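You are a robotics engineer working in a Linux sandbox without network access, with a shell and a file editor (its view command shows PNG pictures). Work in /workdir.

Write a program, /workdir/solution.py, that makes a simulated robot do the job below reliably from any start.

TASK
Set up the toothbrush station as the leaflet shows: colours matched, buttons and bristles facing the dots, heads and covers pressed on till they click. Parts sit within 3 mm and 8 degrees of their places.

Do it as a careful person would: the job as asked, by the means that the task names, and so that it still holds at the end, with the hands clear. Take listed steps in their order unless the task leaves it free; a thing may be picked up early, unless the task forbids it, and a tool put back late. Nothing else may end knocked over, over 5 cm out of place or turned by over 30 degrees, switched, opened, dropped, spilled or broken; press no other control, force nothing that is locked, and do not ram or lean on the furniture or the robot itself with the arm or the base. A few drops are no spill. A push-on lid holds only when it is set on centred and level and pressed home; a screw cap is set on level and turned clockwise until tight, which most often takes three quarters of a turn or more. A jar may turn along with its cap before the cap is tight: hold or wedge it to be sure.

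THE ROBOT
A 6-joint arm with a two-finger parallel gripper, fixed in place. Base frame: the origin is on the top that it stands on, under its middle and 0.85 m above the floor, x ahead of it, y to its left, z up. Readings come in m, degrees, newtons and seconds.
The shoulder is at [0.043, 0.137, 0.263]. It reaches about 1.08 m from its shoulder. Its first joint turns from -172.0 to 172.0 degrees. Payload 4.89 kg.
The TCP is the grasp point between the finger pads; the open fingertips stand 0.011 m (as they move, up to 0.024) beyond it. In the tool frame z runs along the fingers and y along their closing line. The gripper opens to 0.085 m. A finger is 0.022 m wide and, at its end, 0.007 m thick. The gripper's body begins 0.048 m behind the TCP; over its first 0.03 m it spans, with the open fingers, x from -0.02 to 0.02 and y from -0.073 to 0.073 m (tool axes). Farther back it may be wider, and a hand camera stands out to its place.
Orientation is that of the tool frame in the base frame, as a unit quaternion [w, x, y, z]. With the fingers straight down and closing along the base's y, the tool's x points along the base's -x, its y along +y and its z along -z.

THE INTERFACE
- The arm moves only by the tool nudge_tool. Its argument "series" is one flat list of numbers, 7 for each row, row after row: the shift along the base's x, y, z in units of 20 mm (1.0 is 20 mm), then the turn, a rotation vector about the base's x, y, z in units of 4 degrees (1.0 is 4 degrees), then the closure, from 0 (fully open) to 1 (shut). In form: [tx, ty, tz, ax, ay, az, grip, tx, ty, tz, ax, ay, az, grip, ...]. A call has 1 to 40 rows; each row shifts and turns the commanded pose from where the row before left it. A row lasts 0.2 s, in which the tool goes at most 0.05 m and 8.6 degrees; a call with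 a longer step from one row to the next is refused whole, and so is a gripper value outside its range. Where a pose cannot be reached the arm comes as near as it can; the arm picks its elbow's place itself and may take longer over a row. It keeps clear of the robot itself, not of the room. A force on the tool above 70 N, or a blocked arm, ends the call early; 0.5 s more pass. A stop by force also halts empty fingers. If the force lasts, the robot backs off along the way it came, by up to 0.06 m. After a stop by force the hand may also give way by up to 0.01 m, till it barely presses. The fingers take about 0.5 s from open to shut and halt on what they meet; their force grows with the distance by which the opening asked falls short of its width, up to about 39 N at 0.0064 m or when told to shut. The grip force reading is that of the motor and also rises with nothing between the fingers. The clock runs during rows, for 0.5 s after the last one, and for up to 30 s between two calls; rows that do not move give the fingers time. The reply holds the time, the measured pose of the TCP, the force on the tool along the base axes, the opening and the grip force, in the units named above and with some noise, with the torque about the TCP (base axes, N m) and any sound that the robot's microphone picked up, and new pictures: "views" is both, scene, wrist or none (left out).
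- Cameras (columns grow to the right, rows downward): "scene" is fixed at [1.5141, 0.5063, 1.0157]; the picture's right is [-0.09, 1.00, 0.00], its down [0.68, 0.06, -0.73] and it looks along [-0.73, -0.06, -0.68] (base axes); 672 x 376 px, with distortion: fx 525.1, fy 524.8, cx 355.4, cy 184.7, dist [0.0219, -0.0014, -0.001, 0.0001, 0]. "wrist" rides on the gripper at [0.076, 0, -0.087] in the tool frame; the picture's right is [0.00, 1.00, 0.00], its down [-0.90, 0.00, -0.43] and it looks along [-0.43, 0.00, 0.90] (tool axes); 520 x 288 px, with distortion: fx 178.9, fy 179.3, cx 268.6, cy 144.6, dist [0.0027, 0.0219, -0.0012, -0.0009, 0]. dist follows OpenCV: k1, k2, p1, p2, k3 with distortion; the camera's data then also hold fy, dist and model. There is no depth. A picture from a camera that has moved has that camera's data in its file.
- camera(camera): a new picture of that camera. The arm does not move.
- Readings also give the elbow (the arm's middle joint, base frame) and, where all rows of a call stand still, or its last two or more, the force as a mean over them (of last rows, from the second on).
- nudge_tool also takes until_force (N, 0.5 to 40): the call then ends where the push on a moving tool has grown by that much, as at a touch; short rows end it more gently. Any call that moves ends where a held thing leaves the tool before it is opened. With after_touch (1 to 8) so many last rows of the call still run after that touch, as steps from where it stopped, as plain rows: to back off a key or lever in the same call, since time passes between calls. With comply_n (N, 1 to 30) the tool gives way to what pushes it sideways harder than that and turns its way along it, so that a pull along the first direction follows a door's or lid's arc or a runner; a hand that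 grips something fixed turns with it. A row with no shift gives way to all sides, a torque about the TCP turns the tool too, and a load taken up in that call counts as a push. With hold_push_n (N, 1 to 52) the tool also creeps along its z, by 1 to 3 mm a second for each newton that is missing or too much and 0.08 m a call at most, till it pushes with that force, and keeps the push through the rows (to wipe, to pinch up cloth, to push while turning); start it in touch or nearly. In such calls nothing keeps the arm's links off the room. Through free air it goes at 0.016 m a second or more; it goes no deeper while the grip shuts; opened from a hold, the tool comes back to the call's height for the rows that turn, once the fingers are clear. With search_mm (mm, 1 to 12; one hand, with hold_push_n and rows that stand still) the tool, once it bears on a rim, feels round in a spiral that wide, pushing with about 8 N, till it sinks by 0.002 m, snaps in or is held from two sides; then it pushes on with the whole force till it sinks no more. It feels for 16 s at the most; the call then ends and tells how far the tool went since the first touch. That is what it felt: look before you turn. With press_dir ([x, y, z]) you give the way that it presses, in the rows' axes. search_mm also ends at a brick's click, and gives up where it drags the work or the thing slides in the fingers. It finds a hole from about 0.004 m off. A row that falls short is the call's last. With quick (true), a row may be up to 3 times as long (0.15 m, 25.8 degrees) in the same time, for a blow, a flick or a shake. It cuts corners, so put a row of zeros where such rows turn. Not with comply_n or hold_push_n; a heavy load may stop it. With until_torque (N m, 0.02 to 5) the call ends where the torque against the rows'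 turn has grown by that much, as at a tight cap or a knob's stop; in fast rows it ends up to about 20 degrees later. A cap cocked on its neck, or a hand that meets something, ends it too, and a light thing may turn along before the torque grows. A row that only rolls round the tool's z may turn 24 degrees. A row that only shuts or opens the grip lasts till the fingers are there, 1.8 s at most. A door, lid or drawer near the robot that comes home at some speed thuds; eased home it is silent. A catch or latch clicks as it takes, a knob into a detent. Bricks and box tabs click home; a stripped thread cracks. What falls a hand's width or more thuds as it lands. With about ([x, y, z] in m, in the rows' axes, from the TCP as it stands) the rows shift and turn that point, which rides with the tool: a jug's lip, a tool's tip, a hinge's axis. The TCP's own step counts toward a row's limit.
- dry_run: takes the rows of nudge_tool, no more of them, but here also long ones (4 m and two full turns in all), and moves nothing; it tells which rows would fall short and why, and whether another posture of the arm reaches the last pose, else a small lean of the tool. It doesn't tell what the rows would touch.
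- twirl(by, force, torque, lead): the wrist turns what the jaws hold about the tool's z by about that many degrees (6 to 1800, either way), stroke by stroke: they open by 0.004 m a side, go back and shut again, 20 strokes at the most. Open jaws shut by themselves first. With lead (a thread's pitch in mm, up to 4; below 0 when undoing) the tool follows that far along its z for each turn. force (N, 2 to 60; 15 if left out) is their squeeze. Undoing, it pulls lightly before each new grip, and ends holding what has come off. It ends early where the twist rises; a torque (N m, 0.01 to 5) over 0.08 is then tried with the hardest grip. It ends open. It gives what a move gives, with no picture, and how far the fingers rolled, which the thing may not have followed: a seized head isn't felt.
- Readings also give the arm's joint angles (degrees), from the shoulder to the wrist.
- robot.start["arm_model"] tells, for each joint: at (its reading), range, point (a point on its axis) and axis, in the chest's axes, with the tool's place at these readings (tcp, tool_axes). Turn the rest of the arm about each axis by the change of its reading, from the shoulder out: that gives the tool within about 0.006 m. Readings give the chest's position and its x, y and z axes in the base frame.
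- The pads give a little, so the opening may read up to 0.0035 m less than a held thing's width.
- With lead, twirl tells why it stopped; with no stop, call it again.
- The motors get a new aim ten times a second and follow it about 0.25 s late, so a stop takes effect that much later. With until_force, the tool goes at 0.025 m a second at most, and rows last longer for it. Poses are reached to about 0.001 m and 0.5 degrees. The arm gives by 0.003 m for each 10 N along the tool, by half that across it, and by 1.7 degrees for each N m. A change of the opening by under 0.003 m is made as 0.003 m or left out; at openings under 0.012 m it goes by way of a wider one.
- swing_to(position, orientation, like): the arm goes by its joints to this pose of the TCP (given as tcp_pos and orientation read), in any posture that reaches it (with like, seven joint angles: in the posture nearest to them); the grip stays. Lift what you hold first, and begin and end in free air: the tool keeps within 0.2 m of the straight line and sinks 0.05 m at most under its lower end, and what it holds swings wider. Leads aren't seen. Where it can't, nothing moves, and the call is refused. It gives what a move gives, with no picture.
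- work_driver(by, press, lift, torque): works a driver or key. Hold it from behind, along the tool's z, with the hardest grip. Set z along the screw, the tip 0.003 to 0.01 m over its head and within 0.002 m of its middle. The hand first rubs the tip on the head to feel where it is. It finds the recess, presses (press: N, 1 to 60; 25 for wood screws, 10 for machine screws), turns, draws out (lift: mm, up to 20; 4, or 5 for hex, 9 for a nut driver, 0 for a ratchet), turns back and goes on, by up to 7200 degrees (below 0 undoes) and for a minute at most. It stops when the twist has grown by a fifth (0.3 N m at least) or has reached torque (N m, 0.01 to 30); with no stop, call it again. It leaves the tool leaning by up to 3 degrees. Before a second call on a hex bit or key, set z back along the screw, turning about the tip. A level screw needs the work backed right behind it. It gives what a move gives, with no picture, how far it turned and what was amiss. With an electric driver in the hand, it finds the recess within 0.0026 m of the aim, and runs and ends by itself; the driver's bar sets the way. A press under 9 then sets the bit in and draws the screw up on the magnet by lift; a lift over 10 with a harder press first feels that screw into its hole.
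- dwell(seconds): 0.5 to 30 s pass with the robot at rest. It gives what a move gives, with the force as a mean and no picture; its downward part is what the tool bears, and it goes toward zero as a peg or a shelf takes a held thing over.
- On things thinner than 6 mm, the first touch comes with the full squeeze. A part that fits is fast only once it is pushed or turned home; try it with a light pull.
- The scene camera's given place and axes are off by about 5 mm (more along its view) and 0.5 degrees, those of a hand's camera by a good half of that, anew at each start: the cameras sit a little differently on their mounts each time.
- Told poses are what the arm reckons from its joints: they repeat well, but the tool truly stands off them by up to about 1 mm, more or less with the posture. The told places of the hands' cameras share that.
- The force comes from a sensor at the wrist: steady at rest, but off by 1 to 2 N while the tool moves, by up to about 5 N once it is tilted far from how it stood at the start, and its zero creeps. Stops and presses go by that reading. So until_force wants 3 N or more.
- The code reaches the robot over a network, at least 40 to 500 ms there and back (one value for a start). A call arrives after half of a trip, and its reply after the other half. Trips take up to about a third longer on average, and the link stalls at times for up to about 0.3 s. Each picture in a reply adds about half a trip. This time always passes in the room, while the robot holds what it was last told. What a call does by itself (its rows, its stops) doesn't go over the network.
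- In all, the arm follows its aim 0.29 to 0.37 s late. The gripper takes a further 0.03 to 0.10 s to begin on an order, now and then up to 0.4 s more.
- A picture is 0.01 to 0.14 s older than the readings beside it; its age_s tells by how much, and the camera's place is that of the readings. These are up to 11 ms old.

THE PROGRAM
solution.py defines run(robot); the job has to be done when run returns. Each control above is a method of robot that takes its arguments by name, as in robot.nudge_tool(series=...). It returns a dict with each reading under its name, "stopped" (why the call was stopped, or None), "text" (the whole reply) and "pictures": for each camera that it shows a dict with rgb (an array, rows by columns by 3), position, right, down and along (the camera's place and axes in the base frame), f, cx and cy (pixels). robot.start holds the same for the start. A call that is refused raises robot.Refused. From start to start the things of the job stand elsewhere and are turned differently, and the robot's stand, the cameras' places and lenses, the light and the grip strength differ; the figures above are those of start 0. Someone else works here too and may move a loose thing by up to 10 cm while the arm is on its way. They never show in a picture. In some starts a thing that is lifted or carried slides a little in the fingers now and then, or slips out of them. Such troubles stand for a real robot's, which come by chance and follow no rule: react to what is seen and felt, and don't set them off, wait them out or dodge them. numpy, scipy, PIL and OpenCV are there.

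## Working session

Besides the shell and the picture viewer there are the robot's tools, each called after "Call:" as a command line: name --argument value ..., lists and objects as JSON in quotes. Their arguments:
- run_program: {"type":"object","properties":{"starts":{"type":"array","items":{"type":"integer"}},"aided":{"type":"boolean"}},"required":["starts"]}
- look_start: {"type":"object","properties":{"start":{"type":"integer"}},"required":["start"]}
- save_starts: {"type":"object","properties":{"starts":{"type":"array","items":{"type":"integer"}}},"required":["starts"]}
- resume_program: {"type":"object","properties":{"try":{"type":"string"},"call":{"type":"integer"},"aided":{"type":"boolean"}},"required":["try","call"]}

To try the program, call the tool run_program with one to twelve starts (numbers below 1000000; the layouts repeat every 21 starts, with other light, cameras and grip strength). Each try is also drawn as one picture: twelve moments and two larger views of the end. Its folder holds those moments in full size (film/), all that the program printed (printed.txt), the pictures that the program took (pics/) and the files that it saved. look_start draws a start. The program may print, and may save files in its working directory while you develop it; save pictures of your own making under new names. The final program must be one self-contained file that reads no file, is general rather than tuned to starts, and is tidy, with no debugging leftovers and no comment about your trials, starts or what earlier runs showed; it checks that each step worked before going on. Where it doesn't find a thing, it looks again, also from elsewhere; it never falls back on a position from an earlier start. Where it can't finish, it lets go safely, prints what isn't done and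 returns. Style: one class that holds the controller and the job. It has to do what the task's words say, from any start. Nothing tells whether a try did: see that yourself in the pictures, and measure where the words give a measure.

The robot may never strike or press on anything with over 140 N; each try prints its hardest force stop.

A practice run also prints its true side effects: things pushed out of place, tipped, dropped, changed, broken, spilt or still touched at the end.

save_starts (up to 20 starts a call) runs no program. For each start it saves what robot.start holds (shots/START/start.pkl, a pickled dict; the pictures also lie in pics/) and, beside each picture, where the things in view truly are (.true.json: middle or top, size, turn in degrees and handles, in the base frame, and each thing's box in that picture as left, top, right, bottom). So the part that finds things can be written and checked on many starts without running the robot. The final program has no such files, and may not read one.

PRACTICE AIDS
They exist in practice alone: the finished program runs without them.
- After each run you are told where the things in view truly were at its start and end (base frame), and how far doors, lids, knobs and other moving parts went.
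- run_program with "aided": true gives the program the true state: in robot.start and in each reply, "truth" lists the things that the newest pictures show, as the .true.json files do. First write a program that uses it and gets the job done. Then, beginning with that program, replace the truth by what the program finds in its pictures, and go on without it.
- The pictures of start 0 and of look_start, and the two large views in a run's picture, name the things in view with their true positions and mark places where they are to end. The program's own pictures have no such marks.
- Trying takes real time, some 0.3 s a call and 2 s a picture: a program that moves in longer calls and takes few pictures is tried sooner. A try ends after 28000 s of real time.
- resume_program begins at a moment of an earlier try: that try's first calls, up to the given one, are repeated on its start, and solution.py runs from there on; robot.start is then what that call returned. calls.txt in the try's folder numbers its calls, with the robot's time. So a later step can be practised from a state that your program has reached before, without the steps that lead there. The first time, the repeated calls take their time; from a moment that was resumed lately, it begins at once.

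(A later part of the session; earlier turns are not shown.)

Call:
run_program --starts '[0,1,2,10]' --aided true

```text
start 0: the program ran to its end; ended at 837 s after 321 calls; force stops 0; side effects: ts paste on the floor; picture: runs/014_start0/film.png
truly, at the start (base frame, m): toothbrush dock middle [0.495, 0.452, 0.024], turned 54.0 degrees; bamboo deck plate middle [0.721, 0.605, 0.021], turned 45.0 degrees; blue toothbrush handle middle [0.255, 0.282, 0.076], turned 49.0 degrees; blue name ring middle [0.391, 0.256, 0.01], turned 49.0 degrees; pink toothbrush handle middle [0.301, 0.335, 0.076], turned 49.0 degrees; pink name ring middle [0.299, 0.15, 0.01], turned 49.0 degrees; green toothbrush handle middle [0.209, 0.229, 0.076], turned 49.0 degrees; green name ring middle [0.345, 0.203, 0.01], turned 49.0 degrees; white rinsing cup middle [0.766, 0.768, 0.049], turned 45.0 degrees; toothpaste tube with the red cap middle [0.839, 0.699, 0.068], turned 45.0 degrees; blue brush head middle [0.254, 0.189, 0.038], turned 49.0 degrees; clear head cover middle [0.592, 0.631, 0.03], turned 45.0 degrees; pink brush head middle [0.3, 0.242, 0.038], turned 49.0 degrees; clear head cover middle [0.627, 0.667, 0.03], turned 45.0 degrees; green brush head middle [0.346, 0.295, 0.038], turned 49.0 degrees; clear head cover middle [0.663, 0.702, 0.03], turned 45.0 degrees
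truly, at the end (base frame, m): toothbrush dock middle [0.495, 0.452, 0.024], turned 54.0 degrees; bamboo deck plate middle [0.494, 0.451, 0.037], turned 53.0 degrees; blue toothbrush handle middle [0.255, 0.282, 0.076], turned 49.0 degrees; blue name ring middle [0.391, 0.256, 0.01], turned 49.0 degrees; pink toothbrush handle middle [0.301, 0.335, 0.076], turned 49.0 degrees; pink name ring middle [0.299, 0.15, 0.01], turned 49.0 degrees; green toothbrush handle middle [0.209, 0.229, 0.076], turned 49.0 degrees; green name ring middle [0.345, 0.203, 0.01], turned 49.0 degrees; white rinsing cup middle [0.449, 0.435, 0.057], turned 81.0 degrees; toothpaste tube with the red cap middle [0.927, 0.229, -0.838], turned 50.0 degrees; blue brush head middle [0.254, 0.189, 0.038], turned 49.0 degrees; clear head cover middle [0.592, 0.631, 0.03], turned 45.0 degrees; pink brush head middle [0.3, 0.242, 0.038], turned 49.0 degrees; clear head cover middle [0.628, 0.667, 0.03], turned 45.0 degrees; green brush head middle [0.346, 0.295, 0.038], turned 49.0 degrees; clear head cover middle [0.663, 0.702, 0.03], turned 45.0 degrees
Setback: the tube does not go into its place
Setback: the tube is not in the hand
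Setback: the tube is not in the hand
Setback: the tube is not in the hand
Setback: the tube is not in the hand
Setback: the arm was stopped on its way: stopped in row 4: the held thing left the tool; the commanded pose is now the measured one
Stopped: the tube could not be put in its place
Not done: tube, blue handle, pink handle, green handle, blue ring, pink ring, green ring, blue head, pink head, green head, first cover, second cover, third cover
ppla 1.4/-1 | ccup 0.8 | ttub 1046.1/-4 t95!! | bhan 252.1/-5!! | phan 242.2/-5!! | ghan 432.2/-5!! | brin 198.2!! | prin 379.3!! | grin 371.6!! | bhea 327.9/-5!! | phea 319.5/-5!! | ghea 311.2/-5!! | fcov 310.6!! | scov 260.0!! | tcov 215.4!!
notes ['the tube does not go into its place', 'the tube is not in the hand', 'the tube is not in the hand', 'the tube is not in the hand', 'the tube is not in the hand', 'the arm was stopped on its way: stopped in row 4: the held thing left the tool; the comman', 'moved tube'] cpu 100

start 1: the program ran to its end; ended at 1725 s after 673 calls; force stops 0; side effects: none; picture: runs/014_start1/film.png
truly, at the start (base frame, m): toothbrush dock middle [0.68, -0.054, 0.024], turned 97.0 degrees; bamboo deck plate middle [0.926, -0.075, 0.021], turned 2.0 degrees; blue toothbrush handle middle [0.421, 0.03, 0.076], turned 0.0 degrees; blue name ring middle [0.492, -0.09, 0.01], turned 0.0 degrees; pink toothbrush handle middle [0.491, 0.03, 0.076], turned 0.0 degrees; pink name ring middle [0.352, -0.091, 0.01], turned 0.0 degrees; green toothbrush handle middle [0.351, 0.029, 0.076], turned 0.0 degrees; green name ring middle [0.422, -0.09, 0.01], turned 0.0 degrees; white rinsing cup middle [1.004, 0.038, 0.049], turned -174.0 degrees; toothpaste tube with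 the red cap middle [1.087, -0.029, 0.068], turned -127.0 degrees; blue brush head middle [0.352, -0.031, 0.038], turned 0.0 degrees; clear head cover middle [0.848, 0.032, 0.03], turned 2.0 degrees; pink brush head middle [0.422, -0.03, 0.038], turned 0.0 degrees; clear head cover middle [0.898, 0.034, 0.03], turned 2.0 degrees; green brush head middle [0.492, -0.03, 0.038], turned 0.0 degrees; clear head cover middle [0.948, 0.036, 0.03], turned 2.0 degrees
truly, at the end (base frame, m): toothbrush dock middle [0.68, -0.054, 0.024], turned 97.0 degrees; bamboo deck plate middle [0.68, -0.053, 0.037], turned 97.0 degrees; blue toothbrush handle middle [0.722, -0.112, 0.084], turned 97.0 degrees; blue name ring middle [0.722, -0.112, 0.13], turned -14.0 degrees; pink toothbrush handle middle [0.715, -0.05, 0.084], turned 96.0 degrees; pink name ring middle [0.715, -0.05, 0.13], turned 20.0 degrees; green toothbrush handle middle [0.708, 0.011, 0.084], turned 96.0 degrees; green name ring middle [0.708, 0.011, 0.13], turned 3.0 degrees; white rinsing cup middle [0.659, -0.096, 0.057], turned 176.0 degrees; toothpaste tube with the red cap middle [0.648, -0.012, 0.076], turned 98.0 degrees; blue brush head middle [0.723, -0.112, 0.166], turned 101.0 degrees; clear head cover middle [0.715, -0.05, 0.182], turned 3.0 degrees; pink brush head middle [0.715, -0.05, 0.166], turned 99.0 degrees; clear head cover middle [0.722, -0.112, 0.182], turned 35.0 degrees; green brush head middle [0.708, 0.011, 0.166], turned 99.0 degrees; clear head cover middle [0.708, 0.011, 0.182], turned 1.0 degrees
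Setback: the pink ring does not go into its place
The toothbrush station is set up.
ppla 1.0/0 | ccup 1.8 | ttub 1.0/1 | bhan 0.7/0 | phan 0.8/-1 | ghan 1.5/-1 | brin 0.7 | prin 0.8 | grin 1.5 | bhea 1.4/4 | phea 0.8/2 | ghea 1.5/2 | fcov 0.7 | scov 0.8 | tcov 1.5
notes ['the pink ring does not go into its place'] cpu 333

start 2: the program ran to its end; ended at 1070 s after 465 calls; force stops 0; side effects: pressed on hair wall door2 with the arm or base; pressed on wall south w with the arm or base; picture: runs/014_start2/film.png
truly, at the start (base frame, m): toothbrush dock middle [0.691, -0.073, 0.024], turned -161.0 degrees; bamboo deck plate middle [0.942, -0.064, 0.021], turned -2.0 degrees; blue toothbrush handle middle [0.398, 0.019, 0.076], turned 1.0 degrees; blue name ring middle [0.47, -0.1, 0.01], turned 1.0 degrees; pink toothbrush handle middle [0.468, 0.02, 0.076], turned 1.0 degrees; pink name ring middle [0.33, -0.102, 0.01], turned 1.0 degrees; green toothbrush handle middle [0.328, 0.018, 0.076], turned 1.0 degrees; green name ring middle [0.4, -0.101, 0.01], turned 1.0 degrees; white rinsing cup middle [1.092, 0.015, 0.049], turned -2.0 degrees; toothpaste tube with the red cap middle [1.092, -0.085, 0.068], turned -2.0 degrees; blue brush head middle [0.329, -0.042, 0.038], turned 1.0 degrees; clear head cover middle [0.855, 0.043, 0.019], turned -91.0 degrees; pink brush head middle [0.399, -0.041, 0.038], turned 1.0 degrees; clear head cover middle [1.017, 0.047, 0.019], turned 171.0 degrees; green brush head middle [0.469, -0.04, 0.038], turned 1.0 degrees; clear head cover middle [0.973, 0.045, 0.03], turned -2.0 degrees
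truly, at the end (base frame, m): toothbrush dock middle [0.692, -0.075, 0.024], turned -163.0 degrees; bamboo deck plate middle [0.692, -0.075, 0.037], turned -163.0 degrees; blue toothbrush handle middle [0.398, 0.019, 0.076], turned 1.0 degrees; blue name ring middle [0.47, -0.1, 0.01], turned 1.0 degrees; pink toothbrush handle middle [0.468, 0.02, 0.076], turned 1.0 degrees; pink name ring middle [0.33, -0.102, 0.01], turned 1.0 degrees; green toothbrush handle middle [0.328, 0.018, 0.076], turned 1.0 degrees; green name ring middle [0.4, -0.101, 0.01], turned 1.0 degrees; white rinsing cup middle [0.738, -0.088, 0.057], turned 17.0 degrees; toothpaste tube with the red cap middle [0.658, -0.113, 0.076], turned -161.0 degrees; blue brush head middle [0.329, -0.042, 0.038], turned 1.0 degrees; clear head cover middle [0.8, 0.045, 0.024], turned -174.0 degrees; pink brush head middle [0.399, -0.041, 0.038], turned 1.0 degrees; clear head cover middle [1.021, 0.053, 0.019], turned 81.0 degrees; green brush head middle [0.469, -0.04, 0.038], turned 1.0 degrees; clear head cover middle [0.975, 0.045, 0.03], turned -2.0 degrees
Setback: the second cover is no longer where it was
Setback: the hand met something on its way to the second cover
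Setback: the arm was stopped on its way: stopped in row 37: the arm was blocked (upper arm on something outside); the commanded pose is now the measured one
Setback: the arm was stopped on its way: stopped in row 3: the arm was blocked; the commanded pose is now the measured one
Setback: the arm was stopped on its way: stopped in row 7: the arm was blocked (forearm on something outside); the commanded pose is now the measured one
Setback: the arm was stopped on its way: stopped in row 16: the arm was blocked (upper arm on something outside); the commanded pose is now the measured one
Setback: the arm was stopped on its way: stopped in row 2: the arm was blocked (upper arm on something outside); the commanded pose is now the measured one
Setback: the arm was stopped on its way: stopped in row 11: the arm was blocked; the commanded pose is now the measured one
Stopped: the third cover could not be put in its place
Not done: blue handle, pink handle, green handle, blue ring, pink ring, green ring, blue head, pink head, green head, first cover, second cover, third cover
ppla 0.0/0 | ccup 1.6 | ttub 1.8/2 | bhan 346.0/164!! | phan 222.9/164!! | ghan 304.9/164!! | brin 306.2!! | prin 376.6!! | grin 256.2!! | bhea 432.0/164!! | phea 310.5/164!! | ghea 201.0/164!! | fcov 182.1!! | scov 215.6!! | tcov 259.8!!
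notes ['moved cover1', 'the second cover is no longer where it was', 'the hand met something on its way to the second cover', 'the arm was stopped on its way: stopped in row 37: the arm was blocked (upper arm on somet', 'the arm was stopped on its way: stopped in row 3: the arm was blocked; the commanded pose ', 'the arm was stopped on its way: stopped in row 7: the arm was blocked (forearm on somethin', 'the arm was stopped on its way: stopped in row 16: the arm was blocked (upper arm on somet', 'the arm was stopped on its way: stopped in row 2: the arm was blocked (upper arm on someth', 'the arm was stopped on its way: stopped in row 11: the arm was blocked; the commanded pose'] cpu 144

start 10: the program ran to its end; ended at 1220 s after 454 calls; force stops 0; side effects: none; picture: runs/014_start10/film.png
truly, at the start (base frame, m): toothbrush dock middle [0.66, -0.046, 0.024], turned 136.0 degrees; bamboo deck plate middle [0.915, -0.068, 0.021], turned -4.0 degrees; blue toothbrush handle middle [0.402, 0.023, 0.076], turned -6.0 degrees; blue name ring middle [0.459, -0.104, 0.01], turned -6.0 degrees; pink toothbrush handle middle [0.472, 0.015, 0.076], turned -6.0 degrees; pink name ring middle [0.32, -0.088, 0.01], turned -6.0 degrees; green toothbrush handle middle [0.333, 0.031, 0.076], turned -6.0 degrees; green name ring middle [0.389, -0.096, 0.01], turned -6.0 degrees; white rinsing cup middle [1.068, 0.004, 0.049], turned -4.0 degrees; toothpaste tube with the red cap middle [1.063, -0.096, 0.068], turned -4.0 degrees; blue brush head middle [0.326, -0.029, 0.038], turned -6.0 degrees; clear head cover middle [0.85, 0.046, 0.03], turned -4.0 degrees; pink brush head middle [0.396, -0.037, 0.038], turned -6.0 degrees; clear head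 cover middle [0.922, 0.038, 0.019], turned 173.0 degrees; green brush head middle [0.465, -0.045, 0.038], turned -6.0 degrees; clear head cover middle [0.975, 0.042, 0.019], turned 161.0 degrees
truly, at the end (base frame, m): toothbrush dock middle [0.66, -0.046, 0.024], turned 136.0 degrees; bamboo deck plate middle [0.661, -0.046, 0.037], turned 135.0 degrees; blue toothbrush handle middle [0.729, -0.066, 0.084], turned 133.0 degrees; blue name ring middle [0.729, -0.066, 0.13], turned 8.0 degrees; pink toothbrush handle middle [0.684, -0.021, 0.084], turned 134.0 degrees; pink name ring middle [0.32, -0.088, 0.01], turned -6.0 degrees; green toothbrush handle middle [0.641, 0.022, 0.084], turned 135.0 degrees; green name ring middle [0.389, -0.096, 0.01], turned -6.0 degrees; white rinsing cup middle [0.671, -0.093, 0.057], turned 11.0 degrees; toothpaste tube with the red cap middle [0.61, -0.034, 0.076], turned 136.0 degrees; blue brush head middle [0.326, -0.029, 0.038], turned -6.0 degrees; clear head cover middle [0.85, 0.046, 0.03], turned -4.0 degrees; pink brush head middle [0.396, -0.037, 0.038], turned -6.0 degrees; clear head cover middle [0.729, 0.038, 0.024], turned -16.0 degrees; green brush head middle [0.465, -0.045, 0.038], turned -6.0 degrees; clear head cover middle [0.779, 0.058, 0.024], turned -67.0 degrees
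Setback: the pink ring is not in the hand
Setback: the pink ring is not in the hand
Setback: the pink ring is not in the hand
Setback: the pink ring is not in the hand
Setback: the pink ring is not in the hand
Setback: the pink ring is not in the hand
Stopped: the pink ring could not be put in its place
Not done: pink ring, green ring, blue head, pink head, green head, first cover, second cover, third cover
ppla 1.0/-1 | ccup 1.4 | ttub 1.6/0 | bhan 1.8/-3 | phan 0.2/-2 | ghan 1.6/-1 | brin 1.8 | prin 389.0!! | grin 301.6!! | bhea 423.9/-142!! | phea 315.5/-142!! | ghea 226.4/-142!! | fcov 188.2!! | scov 174.6!! | tcov 182.4!!
notes ['moved cover1', 'the pink ring is not in the hand', 'the pink ring is not in the hand', 'the pink ring is not in the hand', 'the pink ring is not in the hand', 'the pink ring is not in the hand', 'the pink ring is not in the hand'] cpu 199
```

```bash
cd /workdir; cut -c1-190 runs/014_start0/dev.log | head -90
```

```text
[11 24s] camera 5 0.97 [ 0.2  1.3  2.2 -0.2 -0.1  0.3]
[23 79s] camera 6 0.93 [ 0.   1.9  2.5 -0.1 -0.2  0.3]
[23 79s] mount [ 0.   1.9  2.5 -0.1 -0.2  0.3] bench [0.5 0.6 0. ] 45.08594043443074
[23 79s]   found dock err[ 0.3 -0.9  0. ] y-0 t0/0
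[23 79s]   found plate err[ 0.  -0.7  0.2] y-0 t0/0
[23 79s]   found blue handle err[-0.  -1.5 -0.4] y4 t0/0
[23 79s]   found pink handle err[-0.  -1.4 -0.1] y1 t0/0
[23 79s]   found green handle err[-1.2 -1.5 -1.9] y-0 t0/0
[23 79s]   found rack 
[23 79s]   found tray 
[23 79s]   found cup err[ 0.9 -0.1 -1.1] t0/0
[23 79s]   found tube err[ 0.5 -0.7 -0.2] y-2 t0/0
[23 79s]   found blue ring err[ 0.7 -1.1 -0.8] t0/0
[23 79s]   found pink ring err[ 0.6 -0.9 -1.5] t0/0
[23 79s]   found green ring err[ 1.3 -0.7  0.7] t0/0
[23 79s]   found blue head err[-0.9 -1.6 -1.1] y-8 t0/0
[23 79s]   found pink head err[ 1.2 -0.3  0.9] y-8 t0/0
[23 79s]   found green head err[ 0.5 -1.  -0. ] y-5 t1/0
[23 79s]   found first cover err[-0.1 -0.2 -4.1] t180/0
[23 79s]   found second cover err[ 0.6 -0.9 -3.5] t179/0
[23 79s]   found third cover err[-0.3  0.2 -3.2] t180/0
[23 79s] == ck install plate
[28 91s] locate plate 2 share 0.92 n340 margin 0.42 err[ 0.3 -0.3  0.2] y-0 t0/0
[28 91s] take plate [0. 0.] ('cup', -90)
[31 96s] examine plate 3 share 0.93 n439 err[ 0.2 -0.2  0.2] y-0 t0/0
[38 110s] load plate kept err[ 0.5 -0.4 -0.2] y-0 t0/0 | fit err[ 0.5  0.1 -0.4] y-0 t0/0 share 0.97 n70
[38 110s]   gap 0.0419 38.7
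[42 121s] locate dock 2 share 0.98 n370 margin 0.54 err[ 0.1 -1.1 -0. ] y-0 t0/0
[44 125s] load plate kept err[ 0.4  0.6 -0.4] y-0 t0/0 | fit err[ 0.6  0.3 -0.4] y-0 t1/0 share 1.00 n68
[46 130s] touch plate 0.3
[54 144s] locate plate 2 share 0.99 n286 margin 0.59 err[ 0.4 -0.1  0. ] y-0 t0/0
[54 144s] off seat plate 0.3mm 0.1deg
[54 144s] == ck install cup
[59 158s] locate cup 2 share 0.66 n246 margin 0.24 err[ 0.7 -0.6 -0.3] t0/0
[59 158s] take cup [0.1 0. ] (45, False)
[62 164s] examine cup 3 share 0.65 n402 err[ 0.8 -0.5 -0.5] t0/0
[69 179s] load cup kept err[ 0.3  0.3 -0.3] t0/0 | fit err[ 0.8  0.6 -0. ] t1/0 share 0.53 n88
[69 179s]   gap 0.056 38.7
[71 188s] load cup kept err[0.2 0.4 0.3] t0/1 | fit err[0.4 0.8 0.5] t1/1 share 0.67 n88
[71 188s] examine plate 1 share 0.99 n113 err[ 0.1 -0.4  0. ] y-0 t0/0
[74 196s] touch cup -0.4
[82 210s] locate cup 2 share 0.95 n202 margin 0.45 err[ 1.  -0.4 -0.4] t0/0
[82 210s] off seat cup 0.8mm 0.1deg
[82 210s] == ck install tube
[87 227s] locate tube 2 share 0.74 n317 margin 0.16 err[ 0.4 -0.2 -0.4] y-0 t0/0
[87 227s] take tube [0.1 0. ] (35, False)
[90 239s] examine tube 3 share 0.72 n458 err[ 0.5 -0.2 -0.4] y-1 t0/0
[102 262s] load tube kept err[-0.3 -0.1 -0.8] y-1 t0/0 | fit err[-0.2  0.  -0.8] y-1 t1/0 share 0.38 n89
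[102 262s]   gap 0.0211 15.5
[104 271s] load tube kept err[ 0.1  0.9 -1.1] y-1 t0/1 | fit err[ 0.4  1.  -1.1] y-1 t0/1 share 0.44 n88
[104 271s] examine plate 1 share 0.68 n100 err[ 0.4 -0.3  0. ] y-0 t0/0
[107 294s] push 10 {'search_mm': 4} False -3.8mm [1.28, 4.06, 7.84] 
[107 294s] touch tube 15.2
[112 313s] locate plate 2 share 0.90 n195 margin 0.37 err[ 0.8 -0.6  0. ] y0 t0/0
[114 322s] load tube kept err[-0.3 -1.3 -2.9] y-2 t0/5 | fit err[ 1.   0.2 -1.5] y-3 t2/5 share 0.52 n85
[114 322s] examine plate 1 share 0.74 n94 err[ 0.8 -0.1  0. ] y0 t0/0
[118 347s] push 10 {'search_mm': 4} False -1.3mm [1.27, 3.8, 8.12] 
[118 347s] touch tube 21.6
[123 363s] locate plate 2 share 0.90 n212 margin 0.36 err[ 0.7 -0.4  0.1] y0 t0/0
[125 372s] load tube kept err[ 0.3 -0.6 -1.2] y-4 t0/14 | fit err[ 0.6 -0.7 -1.2] y-6 t1/14 share 0.49 n82
[125 372s] examine plate 1 share 0.72 n97 err[ 0.9 -0.2  0.1] y0 t0/0
[129 397s] push 10 {'search_mm': 4} False -0.5mm [1.26, 3.93, 8.08] 
[129 397s] touch tube 21.4
[130 399s] SETBACK the tube does not go into its place []
[132 406s] load tube kept err[-0.7 -1.8 -1.9] y-5 t1/14 | fit err[-0.1 -1.2 -1.4] y-5 t1/14 share 0.53 n83
[143 430s] locate tube 2 share 0.26 n236 margin 0.01 err[-50.6  -1.6  51.5] y93 t0/91
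[151 453s] detect tube (np.float64(0.54), 340, 'err[-87.5 -36.5  -1.6] y172 t90/91')
[155 465s] locate tube 2 share 0.53 n219 margin 0.01 err[-86.2 -38.1  -0. ] y-171 t91/91
[159 474s] locate tube 4 share 0.47 n468 margin 0.02 err[-86.3 -38.8  -0.7] y176 t92/91
[159 474s] take tube [ 0.1 -0. ] (65, True)
[162 480s] examine tube 5 share 0.47 n580 err[-86.3 -40.   -0.2] y176 t90/91
[176 506s] SETBACK the tube is not in the hand []
[183 518s] locate tube 2 share 0.45 n235 margin 0.00 err[-86.3 -41.   -0.3] y177 t91/91
[187 528s] locate tube 4 share 0.52 n463 margin 0.04 err[-85.7 -41.2  -1.1] y177 t92/91
[187 528s] take tube [ 0.1 -0. ] (65, True)
[190 540s] examine tube 5 share 0.49 n582 err[-86.3 -40.7  -0.4] y176 t91/91
[204 563s] SETBACK the tube is not in the hand []
[211 576s] locate tube 2 share 0.45 n238 margin 0.02 err[-88.1 -41.3   0.5] y172 t91/91
[219 603s] detect tube (np.float64(0.93), 246, 'err[-0.8 -0.8 -0.4] y1 t89/91')
[223 617s] locate tube 2 share 0.95 n233 margin 0.07 err[-0.2 -0.8  0. ] y0 t91/91
[223 617s] take tube [ 0.1 -0. ] (90, False)
[226 625s] examine tube 3 share 0.93 n349 err[-0.3 -0.8 -0. ] y0 t91/91
[240 655s] SETBACK the tube is not in the hand []
[247 668s] locate tube 2 share 0.92 n233 margin 0.06 err[-0.4 -0.4  0.1] y0 t91/91
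[251 679s] locate tube 4 share 0.90 n466 margin 0.06 err[-0.3 -0.5  0. ] y0 t91/91
[251 679s] take tube [ 0.1 -0. ] (90, False)
[254 689s] examine tube 5 share 0.87 n582 err[-0.3 -0.5  0.1] y0 t91/91
[268 715s] SETBACK the tube is not in the hand []
[275 728s] locate tube 2 share 0.93 n233 margin 0.05 err[ 0.2 -1.2  0.2] y-0 t92/92
[279 738s] locate tube 4 share 0.90 n467 margin 0.04 err[ 0.2 -1.4  0.3] y-0 t92/92
```

```bash
cd /workdir; grep -n -A2 -B1 "until_force.*F \[" runs/014_start0/calls.log | sed -n '/^10[4-9]\|^11[0-8]/p' | cut -c1-330; echo; grep -v "found\|^.*== ck\|camera" runs/014_start1/dev.log | cut -c1-150 | sed -n '20,400p' | grep -v "examine plate\|locate .* handle 2.*XX" | awk 'NR<=110'
```

```text
105-105 274.1 7  [0.4933, 0.4949, 0.1255] F [0.2, 2.5, 0.7] [0.0, 2.56, 0.58] g 0.0211 15.6  
106:106 276.1 11 {'until_force': 5} [0.4938, 0.4957, 0.1148] F [0.8, 3.0, 0.8]  g 0.0211 15.8 stopped in row 6: the force on the tool changed by as much as was aske 
107-107 293.6 10 {'hold_push_n': 10, 'press_dir': [0, 0, -1], 'search_mm': 4} [0.4951, 0.4966, 0.111] F [-1.7, 5.1, 7.1] [1.28, 4.06, 7.84] g 0.0211 16.6  ['the tool went since the first touch: [0.0009, 0.0013, -0.0036]']
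108-108 296.0 7  [0.4952, 0.4955, 0.1387] F [0.4, 2.6, -0.3]  g 0.0211 16.1  
116-116 327.3 6  [0.4917, 0.4938, 0.125] F [-0.3, 2.7, 0.3] [-0.11, 2.55, 0.22] g 0.0211 16.0  
117:117 329.0 11 {'until_force': 5} [0.492, 0.4942, 0.1176] F [0.2, 2.8, 0.7]  g 0.0211 16.1 stopped in row 4: the force on the tool changed by as much as was aske 
118-118 346.6 10 {'hold_push_n': 10, 'press_dir': [0, 0, -1], 'search_mm': 4} [0.4891, 0.4958, 0.1163] F [1.7, 3.4, 9.1] [1.27, 3.8, 8.12] g 0.0211 16.0  ['the tool went since the first touch: [-0.0027, 0.0016, -0.001]']

[82 195s] touch cup -0.2
[90 207s] locate cup 2 share 0.92 n202 margin 0.40 err[-0.7 -0.7 -0.4] t0/0
[90 207s] off seat cup 0.2mm 0.0deg
[95 216s] locate tube 2 share 0.81 n317 margin 0.14 err[ 0.1 -0.9 -1. ] y-1 t1/0
[95 216s] take tube [0.1 0. ] (35, True)
[98 226s] examine tube 3 share 0.79 n357 err[ 0.3 -0.9 -1.1] y-1 t1/0
[111 246s] load tube kept err[ 0.4 -0.6 -1.6] y1 t0/2 | fit err[ 0.3 -0.8 -1.8] y-1 t1/2 share 0.49 n49
[111 246s]   gap 0.02 21.0
[114 258s] load tube kept err[-1.1  0.2 -0.9] y-1 t1/1 | fit err[-1.3 -0.4 -0.6] y-1 t2/1 share 0.55 n51
[117 265s] touch tube -0.6
[125 278s] locate tube 2 share 0.76 n302 margin 0.17 err[-0.8 -0.4 -0.3] y-0 t0/0
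[125 278s] off seat tube 0.8mm 0.3deg
[130 290s] locate blue handle 2 share 0.98 n241 margin 0.16 err[-0.2 -1.4 -0.2] y-1 t0/0
[130 290s] take blue handle [0.1 0. ] (0, False)
[133 304s] examine blue handle 3 share 0.96 n345 err[-0.2 -1.4 -0.2] y-0 t0/0
[139 315s] load blue handle kept err[-1.1 -1.2  0.4] y-0 t0/0 | fit err[-0.6 -1.5  0.4] y-1 t1/0 share 0.72 n87
[139 315s]   gap 0.0236 47.1
[141 323s] load blue handle kept err[ 0.6 -0.4 -0.1] y-0 t0/0 | fit err[ 0.3 -0.8 -0.3] y-0 t1/0 share 0.86 n86
[144 330s] touch blue handle 0.1
[152 344s] locate blue handle 2 share 0.94 n263 margin 0.12 err[ 0.9 -1.2  0.1] y0 t0/0
[152 344s] off seat blue handle 0.8mm 1.1deg
[157 362s] locate pink handle 2 share 0.88 n242 margin 0.11 err[ 0.4 -0.2 -0.2] y-2 t0/0
[157 362s] take pink handle [0.1 0. ] (0, False)
[160 373s] examine pink handle 3 share 0.90 n344 err[ 0.3 -0.5 -0.1] y-2 t0/0
[167 386s] load pink handle kept err[0.5 0.  0.6] y-2 t0/0 | fit err[-0.6  0.6  0.4] y-2 t3/0 share 0.63 n94
[167 386s]   gap 0.024 46.7
[169 395s] load pink handle kept err[0.6 0.9 0.5] y-3 t0/0 | fit err[0.2 0.3 0.3] y-3 t1/0 share 0.85 n96
[172 402s] touch pink handle 0.3
[180 418s] locate pink handle 2 share 0.88 n265 margin 0.13 err[-0.5 -0.5  0.2] y2 t0/0
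[180 418s] off seat pink handle 1.4mm 4.3deg
[180 418s] take pink handle [0.1 0. ] (0, False)
[183 427s] examine pink handle 3 share 0.90 n367 err[-0.5 -0.5  0.3] y1 t0/0
[189 438s] load pink handle kept err[ 0.4 -1.1  1.2] y1 t0/1 | fit err[ 0.3 -0.9  1.2] y1 t0/1 share 0.70 n96
[189 438s]   gap 0.0244 46.7
[191 440s] load pink handle kept err[ 0.3 -0.5  0.6] y1 t0/1 | fit err[ 0.2 -0.6  0.6] y1 t1/1 share 0.69 n95
[194 446s] touch pink handle 0.6
[202 461s] locate pink handle 2 share 0.92 n259 margin 0.16 err[-0.1 -0.7 -0.2] y0 t0/0
[202 461s] off seat pink handle 0.5mm 0.9deg
[207 478s] locate green handle 2 share 0.86 n260 margin 0.09 err[-0.1 -0.5 -0.5] y1 t0/0
[207 478s] take green handle [0.1 0. ] (0, False)
[210 489s] examine green handle 3 share 0.88 n362 err[ 0.1 -0.5 -0.4] y1 t0/0
[217 501s] load green handle kept err[ 0.4 -0.3  0.5] y1 t0/0 | fit err[ 0.8 -0.6  0.5] y1 t1/0 share 0.66 n90
[217 501s]   gap 0.024 46.7
[219 509s] load green handle kept err[ 1.  -0.1 -0.2] y1 t0/1 | fit err[ 0.9 -0.  -0.4] y1 t1/1 share 0.81 n91
[222 516s] touch green handle -0.2
[230 532s] locate green handle 2 share 0.87 n265 margin 0.08 err[-0.2 -1.5 -0.3] y4 t0/0
[230 532s] off seat green handle 1.0mm 2.6deg
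[234 544s] locate blue handle 2 share 0.82 n257 margin 0.03 err[ 0.5 -1.3 -0.2] y2 t0/0
[239 561s] locate blue handle 4 share 0.84 n521 margin 0.08 err[ 0.3 -1.3 -0.3] y0 t0/0
[244 577s] locate blue ring 2 share 0.99 n160 margin 1.64 err[-0.2 -0.2 -0.8] t0/0
[244 577s] take blue ring [0. 0.] (0, False)
[247 586s] examine blue ring 3 share 0.99 n240 err[-0.2 -0.2 -0.8] t0/0
[254 599s] load blue ring kept err[ 0.8  0.1 -0.1] t0/0 | fit err[ 0.3  0.2 -0.2] t0/0 share 0.90 n80
[254 599s]   gap 0.02 47.0
[256 605s] load blue ring kept err[ 0.1 -0.2 -0.3] t0/0 | fit err[-0.2  0.  -0.4] t0/0 share 0.61 n80
[258 610s] touch blue ring -0.2
[261 615s] off seat blue ring 0.2mm 0.0deg
[266 627s] locate blue ring 2 share 0.77 n138 margin 1.42 err[-0.1 -0.7  0. ] t0/0
[266 627s] off seat blue ring 0.6mm 0.1deg
[270 645s] locate pink handle 2 share 0.88 n261 margin 0.09 err[ 0.2 -0.7  0.3] y2 t0/0
[275 658s] locate pink ring 2 share 0.88 n160 margin 1.53 err[-0.1 -0.2 -0.4] t0/0
[275 658s] take pink ring [0. 0.] (0, False)
[278 663s] examine pink ring 3 share 0.89 n240 err[-0.2 -0.1 -0.4] t0/0
[285 676s] load pink ring kept err[ 0.  -0.3 -0.8] t0/0 | fit err[-0.   0.  -0.9] t0/0 share 0.71 n80
[285 676s]   gap 0.02 46.5
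[287 683s] load pink ring kept err[ 0.3 -0.4 -0.5] t0/0 | fit err[ 0.1 -0.4 -0.5] t1/0 share 0.45 n80
[291 696s] locate plate 2 share 0.76 n229 margin 0.29 err[-1.  -0.7 -0.3] y0 t0/0
[295 715s] locate pink handle 2 share 0.91 n213 margin 0.16 err[-0.  -0.7 -0.3] y2 t0/0
[297 721s] load pink ring kept err[ 0.2 -0.5 -0.2] t0/0 | fit err[-0.3 -0.1 -0.3] t1/0 share 0.47 n80
[301 735s] locate plate 2 share 0.67 n228 margin 0.21 err[-0.6 -0.7 -0.2] y0 t0/0
[305 750s] locate pink handle 2 share 0.89 n171 margin 0.17 err[ 0.1 -0.8 -0.1] y1 t0/0
[307 759s] load pink ring kept err[ 0.3 -0.4 -0.6] t0/0 | fit err[-0.1 -0.2 -0.6] t1/0 share 0.47 n80
[311 773s] locate plate 2 share 0.68 n226 margin 0.21 err[-0.7 -0.9 -0.2] y0 t0/0
[311 773s] SETBACK the pink ring does not go into its place []
[313 782s] load pink ring kept err[ 0.5 -0.7 -0.4] t0/0 | fit err[-0.5 -0.6 -0.6] t1/0 share 0.64 n80
[323 802s] locate pink handle 2 share 0.91 n258 margin 0.13 err[-0.6 -1.1 -0.4] y2 t0/0
[328 811s] locate pink ring 2 share 0.87 n160 margin 1.52 err[-0.5 -0.2 -0.2] t0/0
[328 811s] take pink ring [0. 0.] (0, False)
[331 817s] examine pink ring 3 share 0.81 n240 err[-0.6 -0.2 -0.3] t0/0
[338 830s] load pink ring kept err[ 0.  -0.5 -0.3] t0/0 | fit err[-0.5 -0.7 -0.3] t0/0 share 0.65 n80
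[338 830s]   gap 0.02 47.0
[340 836s] load pink ring kept err[-0.3 -0.1 -0.6] t1/1 | fit err[-0.3 -0.2 -0.6] t1/1 share 0.47 n80
[343 844s] touch pink ring 0.2
[346 848s] off seat pink ring 0.5mm 0.0deg
[351 860s] locate pink ring 2 share 0.80 n138 margin 1.44 err[ 0.  -0.5  0.1] t0/0
[351 860s] off seat pink ring 1.2mm 0.0deg
[355 878s] locate green handle 2 share 0.86 n269 margin 0.12 err[-0.1 -1.4 -0.4] y2 t0/0
[360 896s] locate green ring 2 share 0.79 n160 margin 1.43 err[ 0.1 -0.6 -0.5] t0/0
[360 896s] take green ring [0. 0.] (0, False)
[363 902s] examine green ring 3 share 0.77 n240 err[ 0.  -0.7 -0.6] t0/0
[369 912s] load green ring kept err[ 0.6 -0.5 -0.2] t0/0 | fit err[ 0.1 -0.4 -0.3] t0/0 share 0.76 n80
[369 912s]   gap 0.02 45.9
[371 920s] load green ring kept err[ 0.7 -0.4  0.2] t0/0 | fit err[-1.6  1.4 -0.3] t1/0 share 0.60 n80
[374 927s] touch green ring -0.1
[377 931s] off seat green ring 0.5mm 0.0deg
[382 943s] locate green ring 2 share 0.82 n136 margin 1.47 err[ 0.3 -0.4 -0.3] t0/0
[382 943s] off seat green ring 0.5mm 0.0deg
[387 963s] locate blue handle 2 share 0.73 n242 margin 0.10 err[ 0.4 -1.5 -0.3] y2 t0/0
[392 977s] locate blue head 2 share 0.79 n271 margin 0.12 err[-1.1 -0.5 -0.3] y-3 t1/0
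[392 977s] take blue head [0. 0.] (0, False)
[395 984s] examine blue head 3 share 0.79 n403 err[-0.9 -0.4 -0.5] y-4 t1/0
[402 997s] load blue head kept err[-0.5 -0.1 -0.8] y-4 t1/1 | fit err[-0.7 -0.4 -0.7] y-4 t0/1 share 0.66 n108
[402 997s]   gap 0.014 46.7
[404 1005s] load blue head kept err[ 0.3  0.2 -0.6] y-4 t0/1 | fit err[-0.5  0.2 -0.8] y-4 t0/1 share 0.64 n109
[407 1011s] touch blue head 13.2
[408 1014s] push 22 {} False -9.1mm [-1.02, 0.99, 16.06] 
[409 1017s] push 36 {} True -8.0mm [-2.19, 1.43, 30.7] 
[412 1022s] off seat blue head 2.9mm 0.0deg
[417 1030s] locate blue head 2 share 0.63 n268 margin 0.19 err[-0.9 -0.4  0.2] y-5 t0/0
[417 1030s] off seat blue head 0.5mm 1.4deg
```

```bash
cd /workdir; sed -n '/stand_up/,$p' runs/014_start2/dev.log | cut -c1-170 | head -60; echo; sed -n '/stand_up/,/install blue handle/p' runs/014_start10/dev.log | cut -c1-170;  sed -n '/install pink ring/,$p' runs/014_start10/dev.log | cut -c1-170 | head -12
```

```text
[117 294s] == ck stand_up first cover
[122 310s] locate first cover 2 share 0.87 n141 margin 0.33 err[ 0.1  1.1 -0.6] t93/90
[122 310s] take first cover [ 0. -0.] (36, False)
[125 322s] examine first cover 3 share 0.79 n209 err[-0.2  1.1 -0.2] t93/90
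[131 334s] load first cover kept err[ 0.3  0.1 -2.9] t93/90 | fit err[ 0.6  1.2 -1.8] t93/90 share 0.68 n72
[131 334s]   gap 0.0255 47.0
[133 343s] load first cover kept err[3.2 2.1 0.5] t0/3 | fit err[2.9 2.1 0.5] t1/3 share 0.65 n72
[143 359s] locate first cover 2 share 0.68 n142 margin 0.00 err[ 0.2 -0.3 -0.3] t0/0
[147 366s] locate first cover 4 share 0.64 n279 margin 0.05 err[ 0.  -0.  -2.8] t179/0
[147 366s] take first cover [ 0. -0.] (125, False)
[150 379s] examine first cover 5 share 0.70 n344 err[ 0.2  0.1 -3. ] t179/0
[157 391s] load first cover kept err[ 0.1  0.2 -2.5] t179/0 | fit err[ 0.8  0.1 -3.2] t180/0 share 0.84 n68
[157 391s]   gap 0.0255 46.4
[159 399s] load first cover kept err[-2.7  2.2 -0.3] t90/90 | fit err[-2.9  2.3 -0. ] t90/90 share 0.82 n68
[169 414s] locate first cover 2 share 0.86 n139 margin 0.02 err[0.6 0.  0.7] t90/89
[173 425s] locate first cover 4 share 0.75 n283 margin 0.00 err[-1.6  1.   0.9] t89/89
[173 425s] take first cover [ 0. -0.] (65, True)
[176 430s] examine first cover 5 share 0.70 n355 err[-1.6  1.2  0.6] t89/89
[182 441s] load first cover kept err[-1.9  0.8  0.9] t89/89 | fit err[-3.3  1.8 -0.1] t91/89 share 0.84 n70
[182 441s]   gap 0.0244 46.7
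[184 448s] load first cover kept err[ 0.3 -0.6  1.7] t0/178 | fit err[ 0.2 -0.1  2.5] t1/178 share 0.69 n70
[195 467s] locate first cover 2 share 0.70 n110 margin 0.02 err[0.6 1.5 1.4] t180/180
[199 478s] locate first cover 4 share 0.69 n250 margin 0.17 err[ 0.3  1.7 -0.8] t180/180
[199 478s] take first cover [ 0. -0.] (125, False)
[202 488s] examine first cover 5 share 0.72 n318 err[ 0.4  1.5 -0.9] t180/180
[208 498s] load first cover kept err[ 0.5  0.6 -0.8] t180/179 | fit err[ 0.7  0.6 -1. ] t180/179 share 0.84 n68
[208 498s]   gap 0.0249 46.8
[210 506s] load first cover kept err[-0.   0.5 -0.3] t90/89 | fit err[ 0.7  0.5 -0.7] t89/89 share 0.79 n68
[221 524s] locate first cover 2 share 0.90 n139 margin 0.28 err[0.  1.1 0.2] t90/90
[221 524s] take first cover [ 0. -0.] (65, True)
[224 531s] examine first cover 3 share 0.78 n209 err[0.2 0.7 0.7] t89/90
[231 543s] load first cover kept err[0.1 0.9 1.1] t89/90 | fit err[-0.3  1.4  0.7] t90/90 share 0.56 n68
[231 543s]   gap 0.0249 46.9
[233 552s] load first cover kept err[ 1.  -1.3  0.4] t0/1 | fit err[ 0.8 -1.1  0.4] t2/1 share 0.77 n70
[243 572s] locate first cover 2 share 0.73 n112 margin 0.06 err[ 0.   1.5 -0.4] t0/0
[247 583s] locate first cover 4 share 0.75 n254 margin 0.14 err[-0.1  1.1 -1.1] t0/0
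[247 583s] == ck stand_up second cover
[252 593s] locate second cover 2 share 0.51 n139 margin 0.03 err[  11.1 -208.9   -1.6] t92/90
[256 600s] locate second cover 4 share 0.40 n280 margin 0.01 err[  10.8 -208.1   -3.3] t90/90
[264 615s] detect second cover (np.float64(0.54), 148, 'err[  18.5 -203.4   -5.5] t93/90')
[268 626s] locate second cover 2 share 0.51 n142 margin 0.07 err[  16.7 -206.8   -6.8] t91/90
[268 626s] take second cover [ 0. -0.] (115, False)
[271 632s] examine second cover 3 share 0.39 n195 err[  18.1 -208.8   -9.2] t87/90
[271 632s] SETBACK the second cover is no longer where it was []
[278 643s] locate second cover 2 share 0.50 n138 margin 0.06 err[  17.8 -208.1  -11.1] t91/90
[282 660s] locate second cover 4 share 0.47 n239 margin 0.05 err[  18.7 -207.9  -13.2] t91/90
[282 660s] take second cover [ 0. -0.] (55, True)
[285 665s] examine second cover 5 share 0.48 n284 err[  18.9 -208.7  -14. ] t92/90
[287 670s] SETBACK the hand met something on its way to the second cover []
[294 681s] locate second cover 2 share 0.46 n139 margin 0.01 err[  19.5 -207.3   -8.3] t87/90
[298 697s] locate second cover 4 share 0.42 n236 margin 0.06 err[  20.9 -209.7  -12. ] t89/90
[306 711s] detect second cover (np.float64(0.56), 144, 'err[  29.1 -207.2   -3. ] t94/90')
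[310 726s] locate second cover 2 share 0.50 n139 margin 0.05 err[  31.7 -207.8   -8.2] t92/90
[314 733s] locate second cover 4 share 0.41 n284 margin 0.04 err[  31.2 -208.3   -6.9] t92/90
[322 746s] detect second cover (np.float64(0.48), 322, 'err[  49.1 -198.9  -19.1] t86/0')
[326 762s] locate second cover 2 share 0.43 n132 margin 0.14 err[  13.4 -208.4   -9. ] t87/90
[334 784s] detect second cover None
[334 784s] detect second cover (np.float64(0.74), 597, 'err[ 0.1  1.8 -3.8] t180/0')
[339 805s] locate second cover 2 share 0.87 n112 margin 0.03 err[-0.2  1.3 -0.7] t0/0
[343 812s] locate second cover 4 share 0.70 n252 margin 0.04 err[-0.1  1.4 -0.9] t1/0

[121 315s] == ck stand_up first cover
[126 331s] locate first cover 2 share 0.82 n136 margin 0.34 err[ 0.4  0.9 -0.3] t91/90
[126 331s] take first cover [ 0. -0.] (65, True)
[129 335s] examine first cover 3 share 0.85 n202 err[ 0.1  0.8 -0.2] t89/90
[136 349s] load first cover kept err[-0.6  0.1  0.4] t89/90 | fit err[-0.  -0.2  0.6] t89/90 share 0.87 n70
[136 349s]   gap 0.0247 47.5
[138 360s] load first cover kept err[ 0.2 -0.5 -0. ] t0/1 | fit err[ 0.5 -1.1 -1.2] t2/1 share 0.78 n69
[149 382s] locate first cover 2 share 0.85 n112 margin 0.16 err[ 1.1  1.1 -0.2] t0/0
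[149 382s] == ck stand_up second cover
[154 392s] locate second cover 2 share 0.77 n140 margin 0.09 err[ 0.1  0.3 -0.8] t0/0
[154 392s] == ck stand_up third cover
[159 406s] locate third cover 2 share 0.94 n140 margin 0.44 err[ 0.8  0.5 -0.6] t92/90
[159 406s] take third cover [ 0. -0.] (65, True)
[162 413s] examine third cover 3 share 0.90 n209 err[ 1.   0.5 -0.6] t91/90
[169 427s] load third cover kept err[0.1 0.  0.6] t91/90 | fit err[ 0.8 -0.2  0.9] t90/90 share 0.80 n70
[169 427s]   gap 0.0252 47.6
[171 437s] load third cover kept err[0.2 0.4 0.1] t0/1 | fit err[ 0.8  0.  -0.9] t1/1 share 0.73 n70
[182 464s] locate third cover 2 share 0.69 n112 margin 0.17 err[ 0.9 -0.2 -0.5] t0/0
[182 464s] == ck install blue handle
[343 899s] == ck install pink ring
[347 917s] locate pink handle 2 share 0.95 n260 margin 0.17 err[ 0.9 -0.3  0. ] y2 t0/0
[352 937s] locate pink ring 2 share 0.74 n160 margin 1.39 err[ 0.1 -0.5 -0. ] t0/0
[352 937s] take pink ring [0. 0.] (0, False)
[355 944s] examine pink ring 3 share 0.76 n240 err[ 0.  -0.5 -0.1] t0/0
[359 952s] SETBACK the pink ring is not in the hand []
[365 969s] locate pink handle 2 share 0.88 n260 margin 0.09 err[ 1.1 -0.3  0.2] y1 t0/0
[370 986s] locate pink ring 2 share 0.69 n160 margin 1.34 err[ 0.1 -0.5 -0.2] t0/0
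[370 986s] take pink ring [0. 0.] (0, False)
[373 994s] examine pink ring 3 share 0.73 n240 err[-0.  -0.6 -0.3] t0/0
[377 1003s] SETBACK the pink ring is not in the hand []
[383 1020s] locate pink handle 2 share 0.88 n260 margin 0.09 err[ 0.8 -0.3 -0.1] y2 t1/0
```

View /workdir/runs/014_start2/film.png

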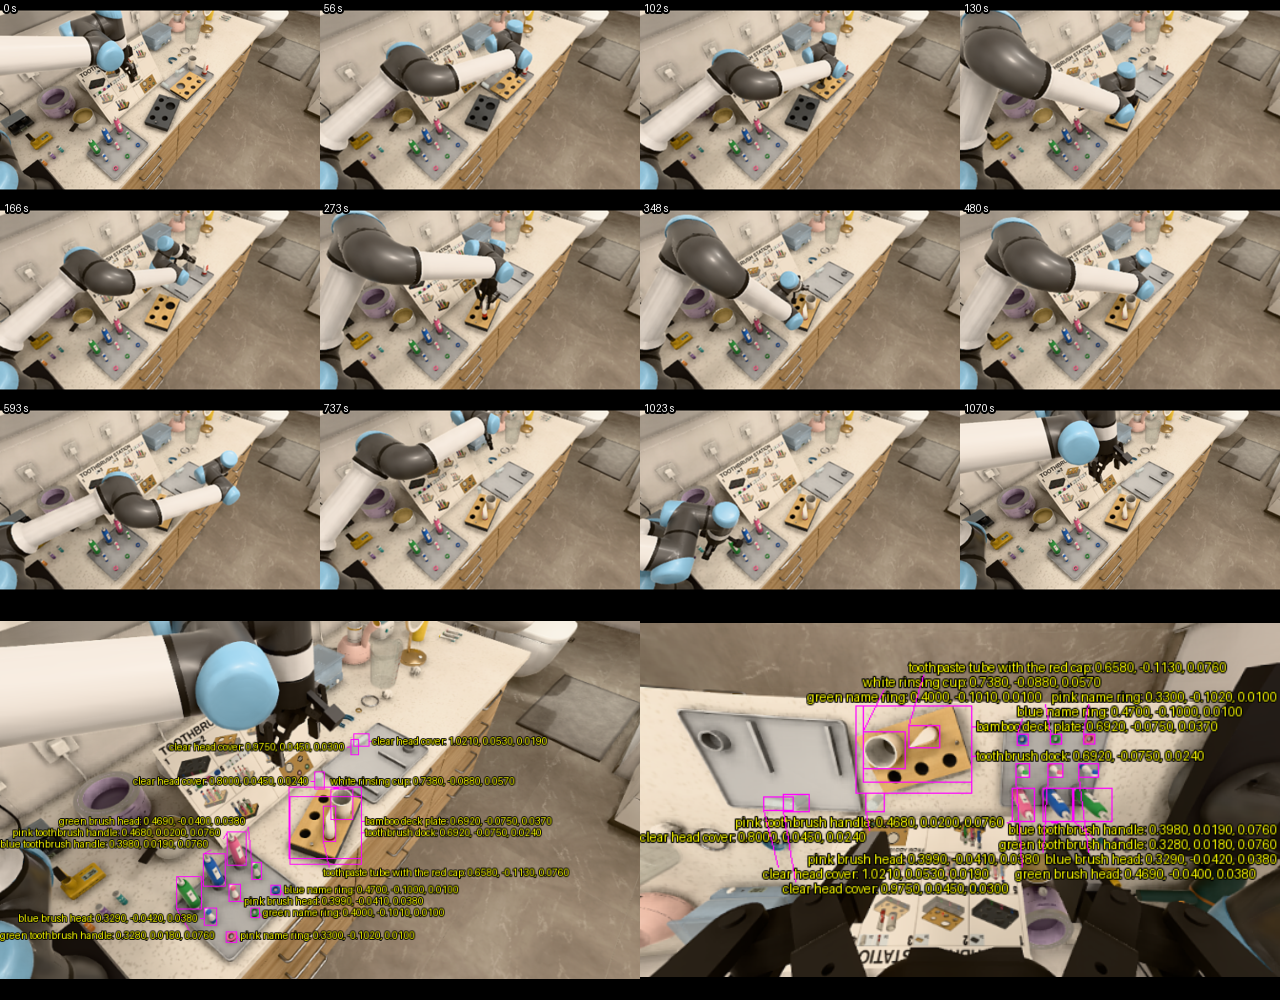

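```bash
cd /workdir; sed -n '/stand_up/,$p' runs/014_start2/dev.log | cut -c1-170 | sed -n '61,80p'; grep -n "blocked" runs/014_start2/calls.log | cut -c1-150; sed -n '355,361p' runs/014_start10/calls.log | cut -c1-400; grep -n "" runs/014_start2/calls.txt | sed -n '425,430p' | cut -c1-300; sed -n 286,289p runs/014_start1/calls.log | cut -c1-200
```

```text
[343 812s] == ck stand_up third cover
[349 830s] locate third cover 2 share 0.40 n142 margin 0.03 err[-557.4  124.9   -5. ] t90/0
[357 842s] detect third cover (np.float64(0.64), 104, 'err[-501.6   28.2   -8.5] t89/0')
[358 853s] SETBACK the arm was stopped on its way: stopped in row 37: the arm was blocked (upper arm on something outside); the commanded pose is now the measured one []
[365 870s] locate third cover 2 share 0.50 n141 margin 0.01 err[-505.2   30.   -11. ] t91/0
[369 879s] locate third cover 4 share 0.44 n280 margin 0.01 err[-505.1   29.9  -11.9] t88/0
[377 888s] detect third cover (np.float64(0.68), 145, 'err[-568.6  132.6   -7.9] t90/0')
[381 891s] locate third cover 2 share 0.00 n0 margin 0.00 err[-568.6  132.6   -7.9] t90/0
[390 904s] detect third cover (np.float64(0.63), 108, 'err[-607.5  145.     5. ] t180/0')
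[396 920s] locate third cover 2 share 0.00 n0 margin 0.00 err[-607.5  145.     5. ] t180/0
[405 932s] SETBACK the arm was stopped on its way: stopped in row 3: the arm was blocked; the commanded pose is now the measured one []
[416 950s] detect third cover (np.float64(0.73), 125, 'err[-485.4   21.3   -7. ] t90/0')
[420 966s] locate third cover 2 share 0.44 n135 margin 0.05 err[-484.9   22.3   -5.9] t89/0
[423 976s] SETBACK the arm was stopped on its way: stopped in row 7: the arm was blocked (forearm on something outside); the commanded pose is now the measured one []
[434 997s] detect third cover (np.float64(0.65), 71, 'err[-570.4   79.9   -7.4] t92/0')
[437 1013s] SETBACK the arm was stopped on its way: stopped in row 16: the arm was blocked (upper arm on something outside); the commanded pose is now the measured one []
[444 1028s] locate third cover 2 share 0.45 n137 margin 0.03 err[-571.1   81.5   -7.6] t92/0
[445 1031s] SETBACK the arm was stopped on its way: stopped in row 2: the arm was blocked (upper arm on something outside); the commanded pose is now the measured one []
[456 1050s] detect third cover (np.float64(0.79), 70, 'err[-592.8  115.7   -6.7] t90/0')
[460 1062s] SETBACK the arm was stopped on its way: stopped in row 11: the arm was blocked; the commanded pose is now the measured one []
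358:358 852.9 40  [0.2481, -0.1286, 0.3017] F [-0.8, 0.0, 0.2]  g 0.0853 0.2 stopped in row 37: the arm was blocked (upper arm on something outside ['
405:405 931.5 40  [0.3199, -0.2016, 0.2346] F [1.7, 1.8, 0.6]  g 0.0853 0.1 stopped in row 3: the arm was blocked; the commanded pose is now the m ["o
423:423 976.4 32  [0.4375, 0.2189, 0.4495] F [2.9, -1.3, -2.1]  g 0.0853 0.0 stopped in row 7: the arm was blocked (forearm on something outside);  ['
437:437 1013.4 18  [0.2263, 0.1264, 0.2399] F [0.2, 0.0, 0.9] [0.47, -0.38, 1.25] g 0.0853 0.1 stopped in row 16: the arm was blocked (upper arm on so
445:445 1030.7 17  [0.2257, 0.1292, 0.2421] F [0.0, -0.3, 1.0]  g 0.0853 0.0 stopped in row 2: the arm was blocked (upper arm on something outside) ['
460:460 1062.1 18  [0.2585, -0.012, 0.2829] F [-0.1, -1.2, 0.6]  g 0.0853 0.0 stopped in row 11: the arm was blocked; the commanded pose is now the  [
462:462 1065.6 3 {'until_force': 10} [0.2589, -0.0119, 0.3154] F [0.1, -0.6, 0.4]  g 0.0853 0.0 stopped in row 3: the arm was blocked (upper arm on so
355 cam
356 947.3 8  [0.3198, -0.0879, 0.0665] F [0.9, -1.1, 0.0] [0.94, -1.17, -0.11] g 0.0341 0.1  
357 949.4 6  [0.32, -0.0888, 0.0692] F [1.0, -1.0, -0.9] [0.93, -1.12, -0.92] g 0.0341 0.0  
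358 950.5 10 {'until_force': 6} [0.32, -0.0888, 0.0692] F [0.8, -1.2, -0.9]  g 0.0341 0.1  ["out of reach, approached as far as the arm can: row 1 (row 1: the arm would meet the robot's body; short by 0.005 m and 0.0 degrees)"]
359 952.1 2  [0.32, -0.0888, 0.0692] F [0.8, -1.2, -1.0] [0.93, -1.18, -0.95] g 0.0 36.4  
360 953.6 2  [0.32, -0.0887, 0.0691] F [0.9, -1.1, -1.0] [0.89, -1.15, -0.88] g 0.0079 0.1  
361 956.1 3 {'until_force': 10} [0.32, -0.0885, 0.1093] F [0.9, -1.0, -1.3]  g 0.0079 0.0  
425:425 979.8 s nudge_tool
426:426 980.9 s nudge_tool
427:427 987.0 s nudge_tool
428:428 987.0 s camera
429:429 990.7 s nudge_tool
430:430 990.7 s camera
286 682.7 21  [0.7154, -0.0494, 0.2007] F [-0.2, 0.6, 0.4] [-0.03, 0.43, 0.31] g 0.02 46.6  
287 cam
288 688.7 11  [0.6763, -0.0477, 0.1718] F [0.1, 0.4, 0.6] [0.03, 0.56, 0.42] g 0.02 46.5  
289 cam
```

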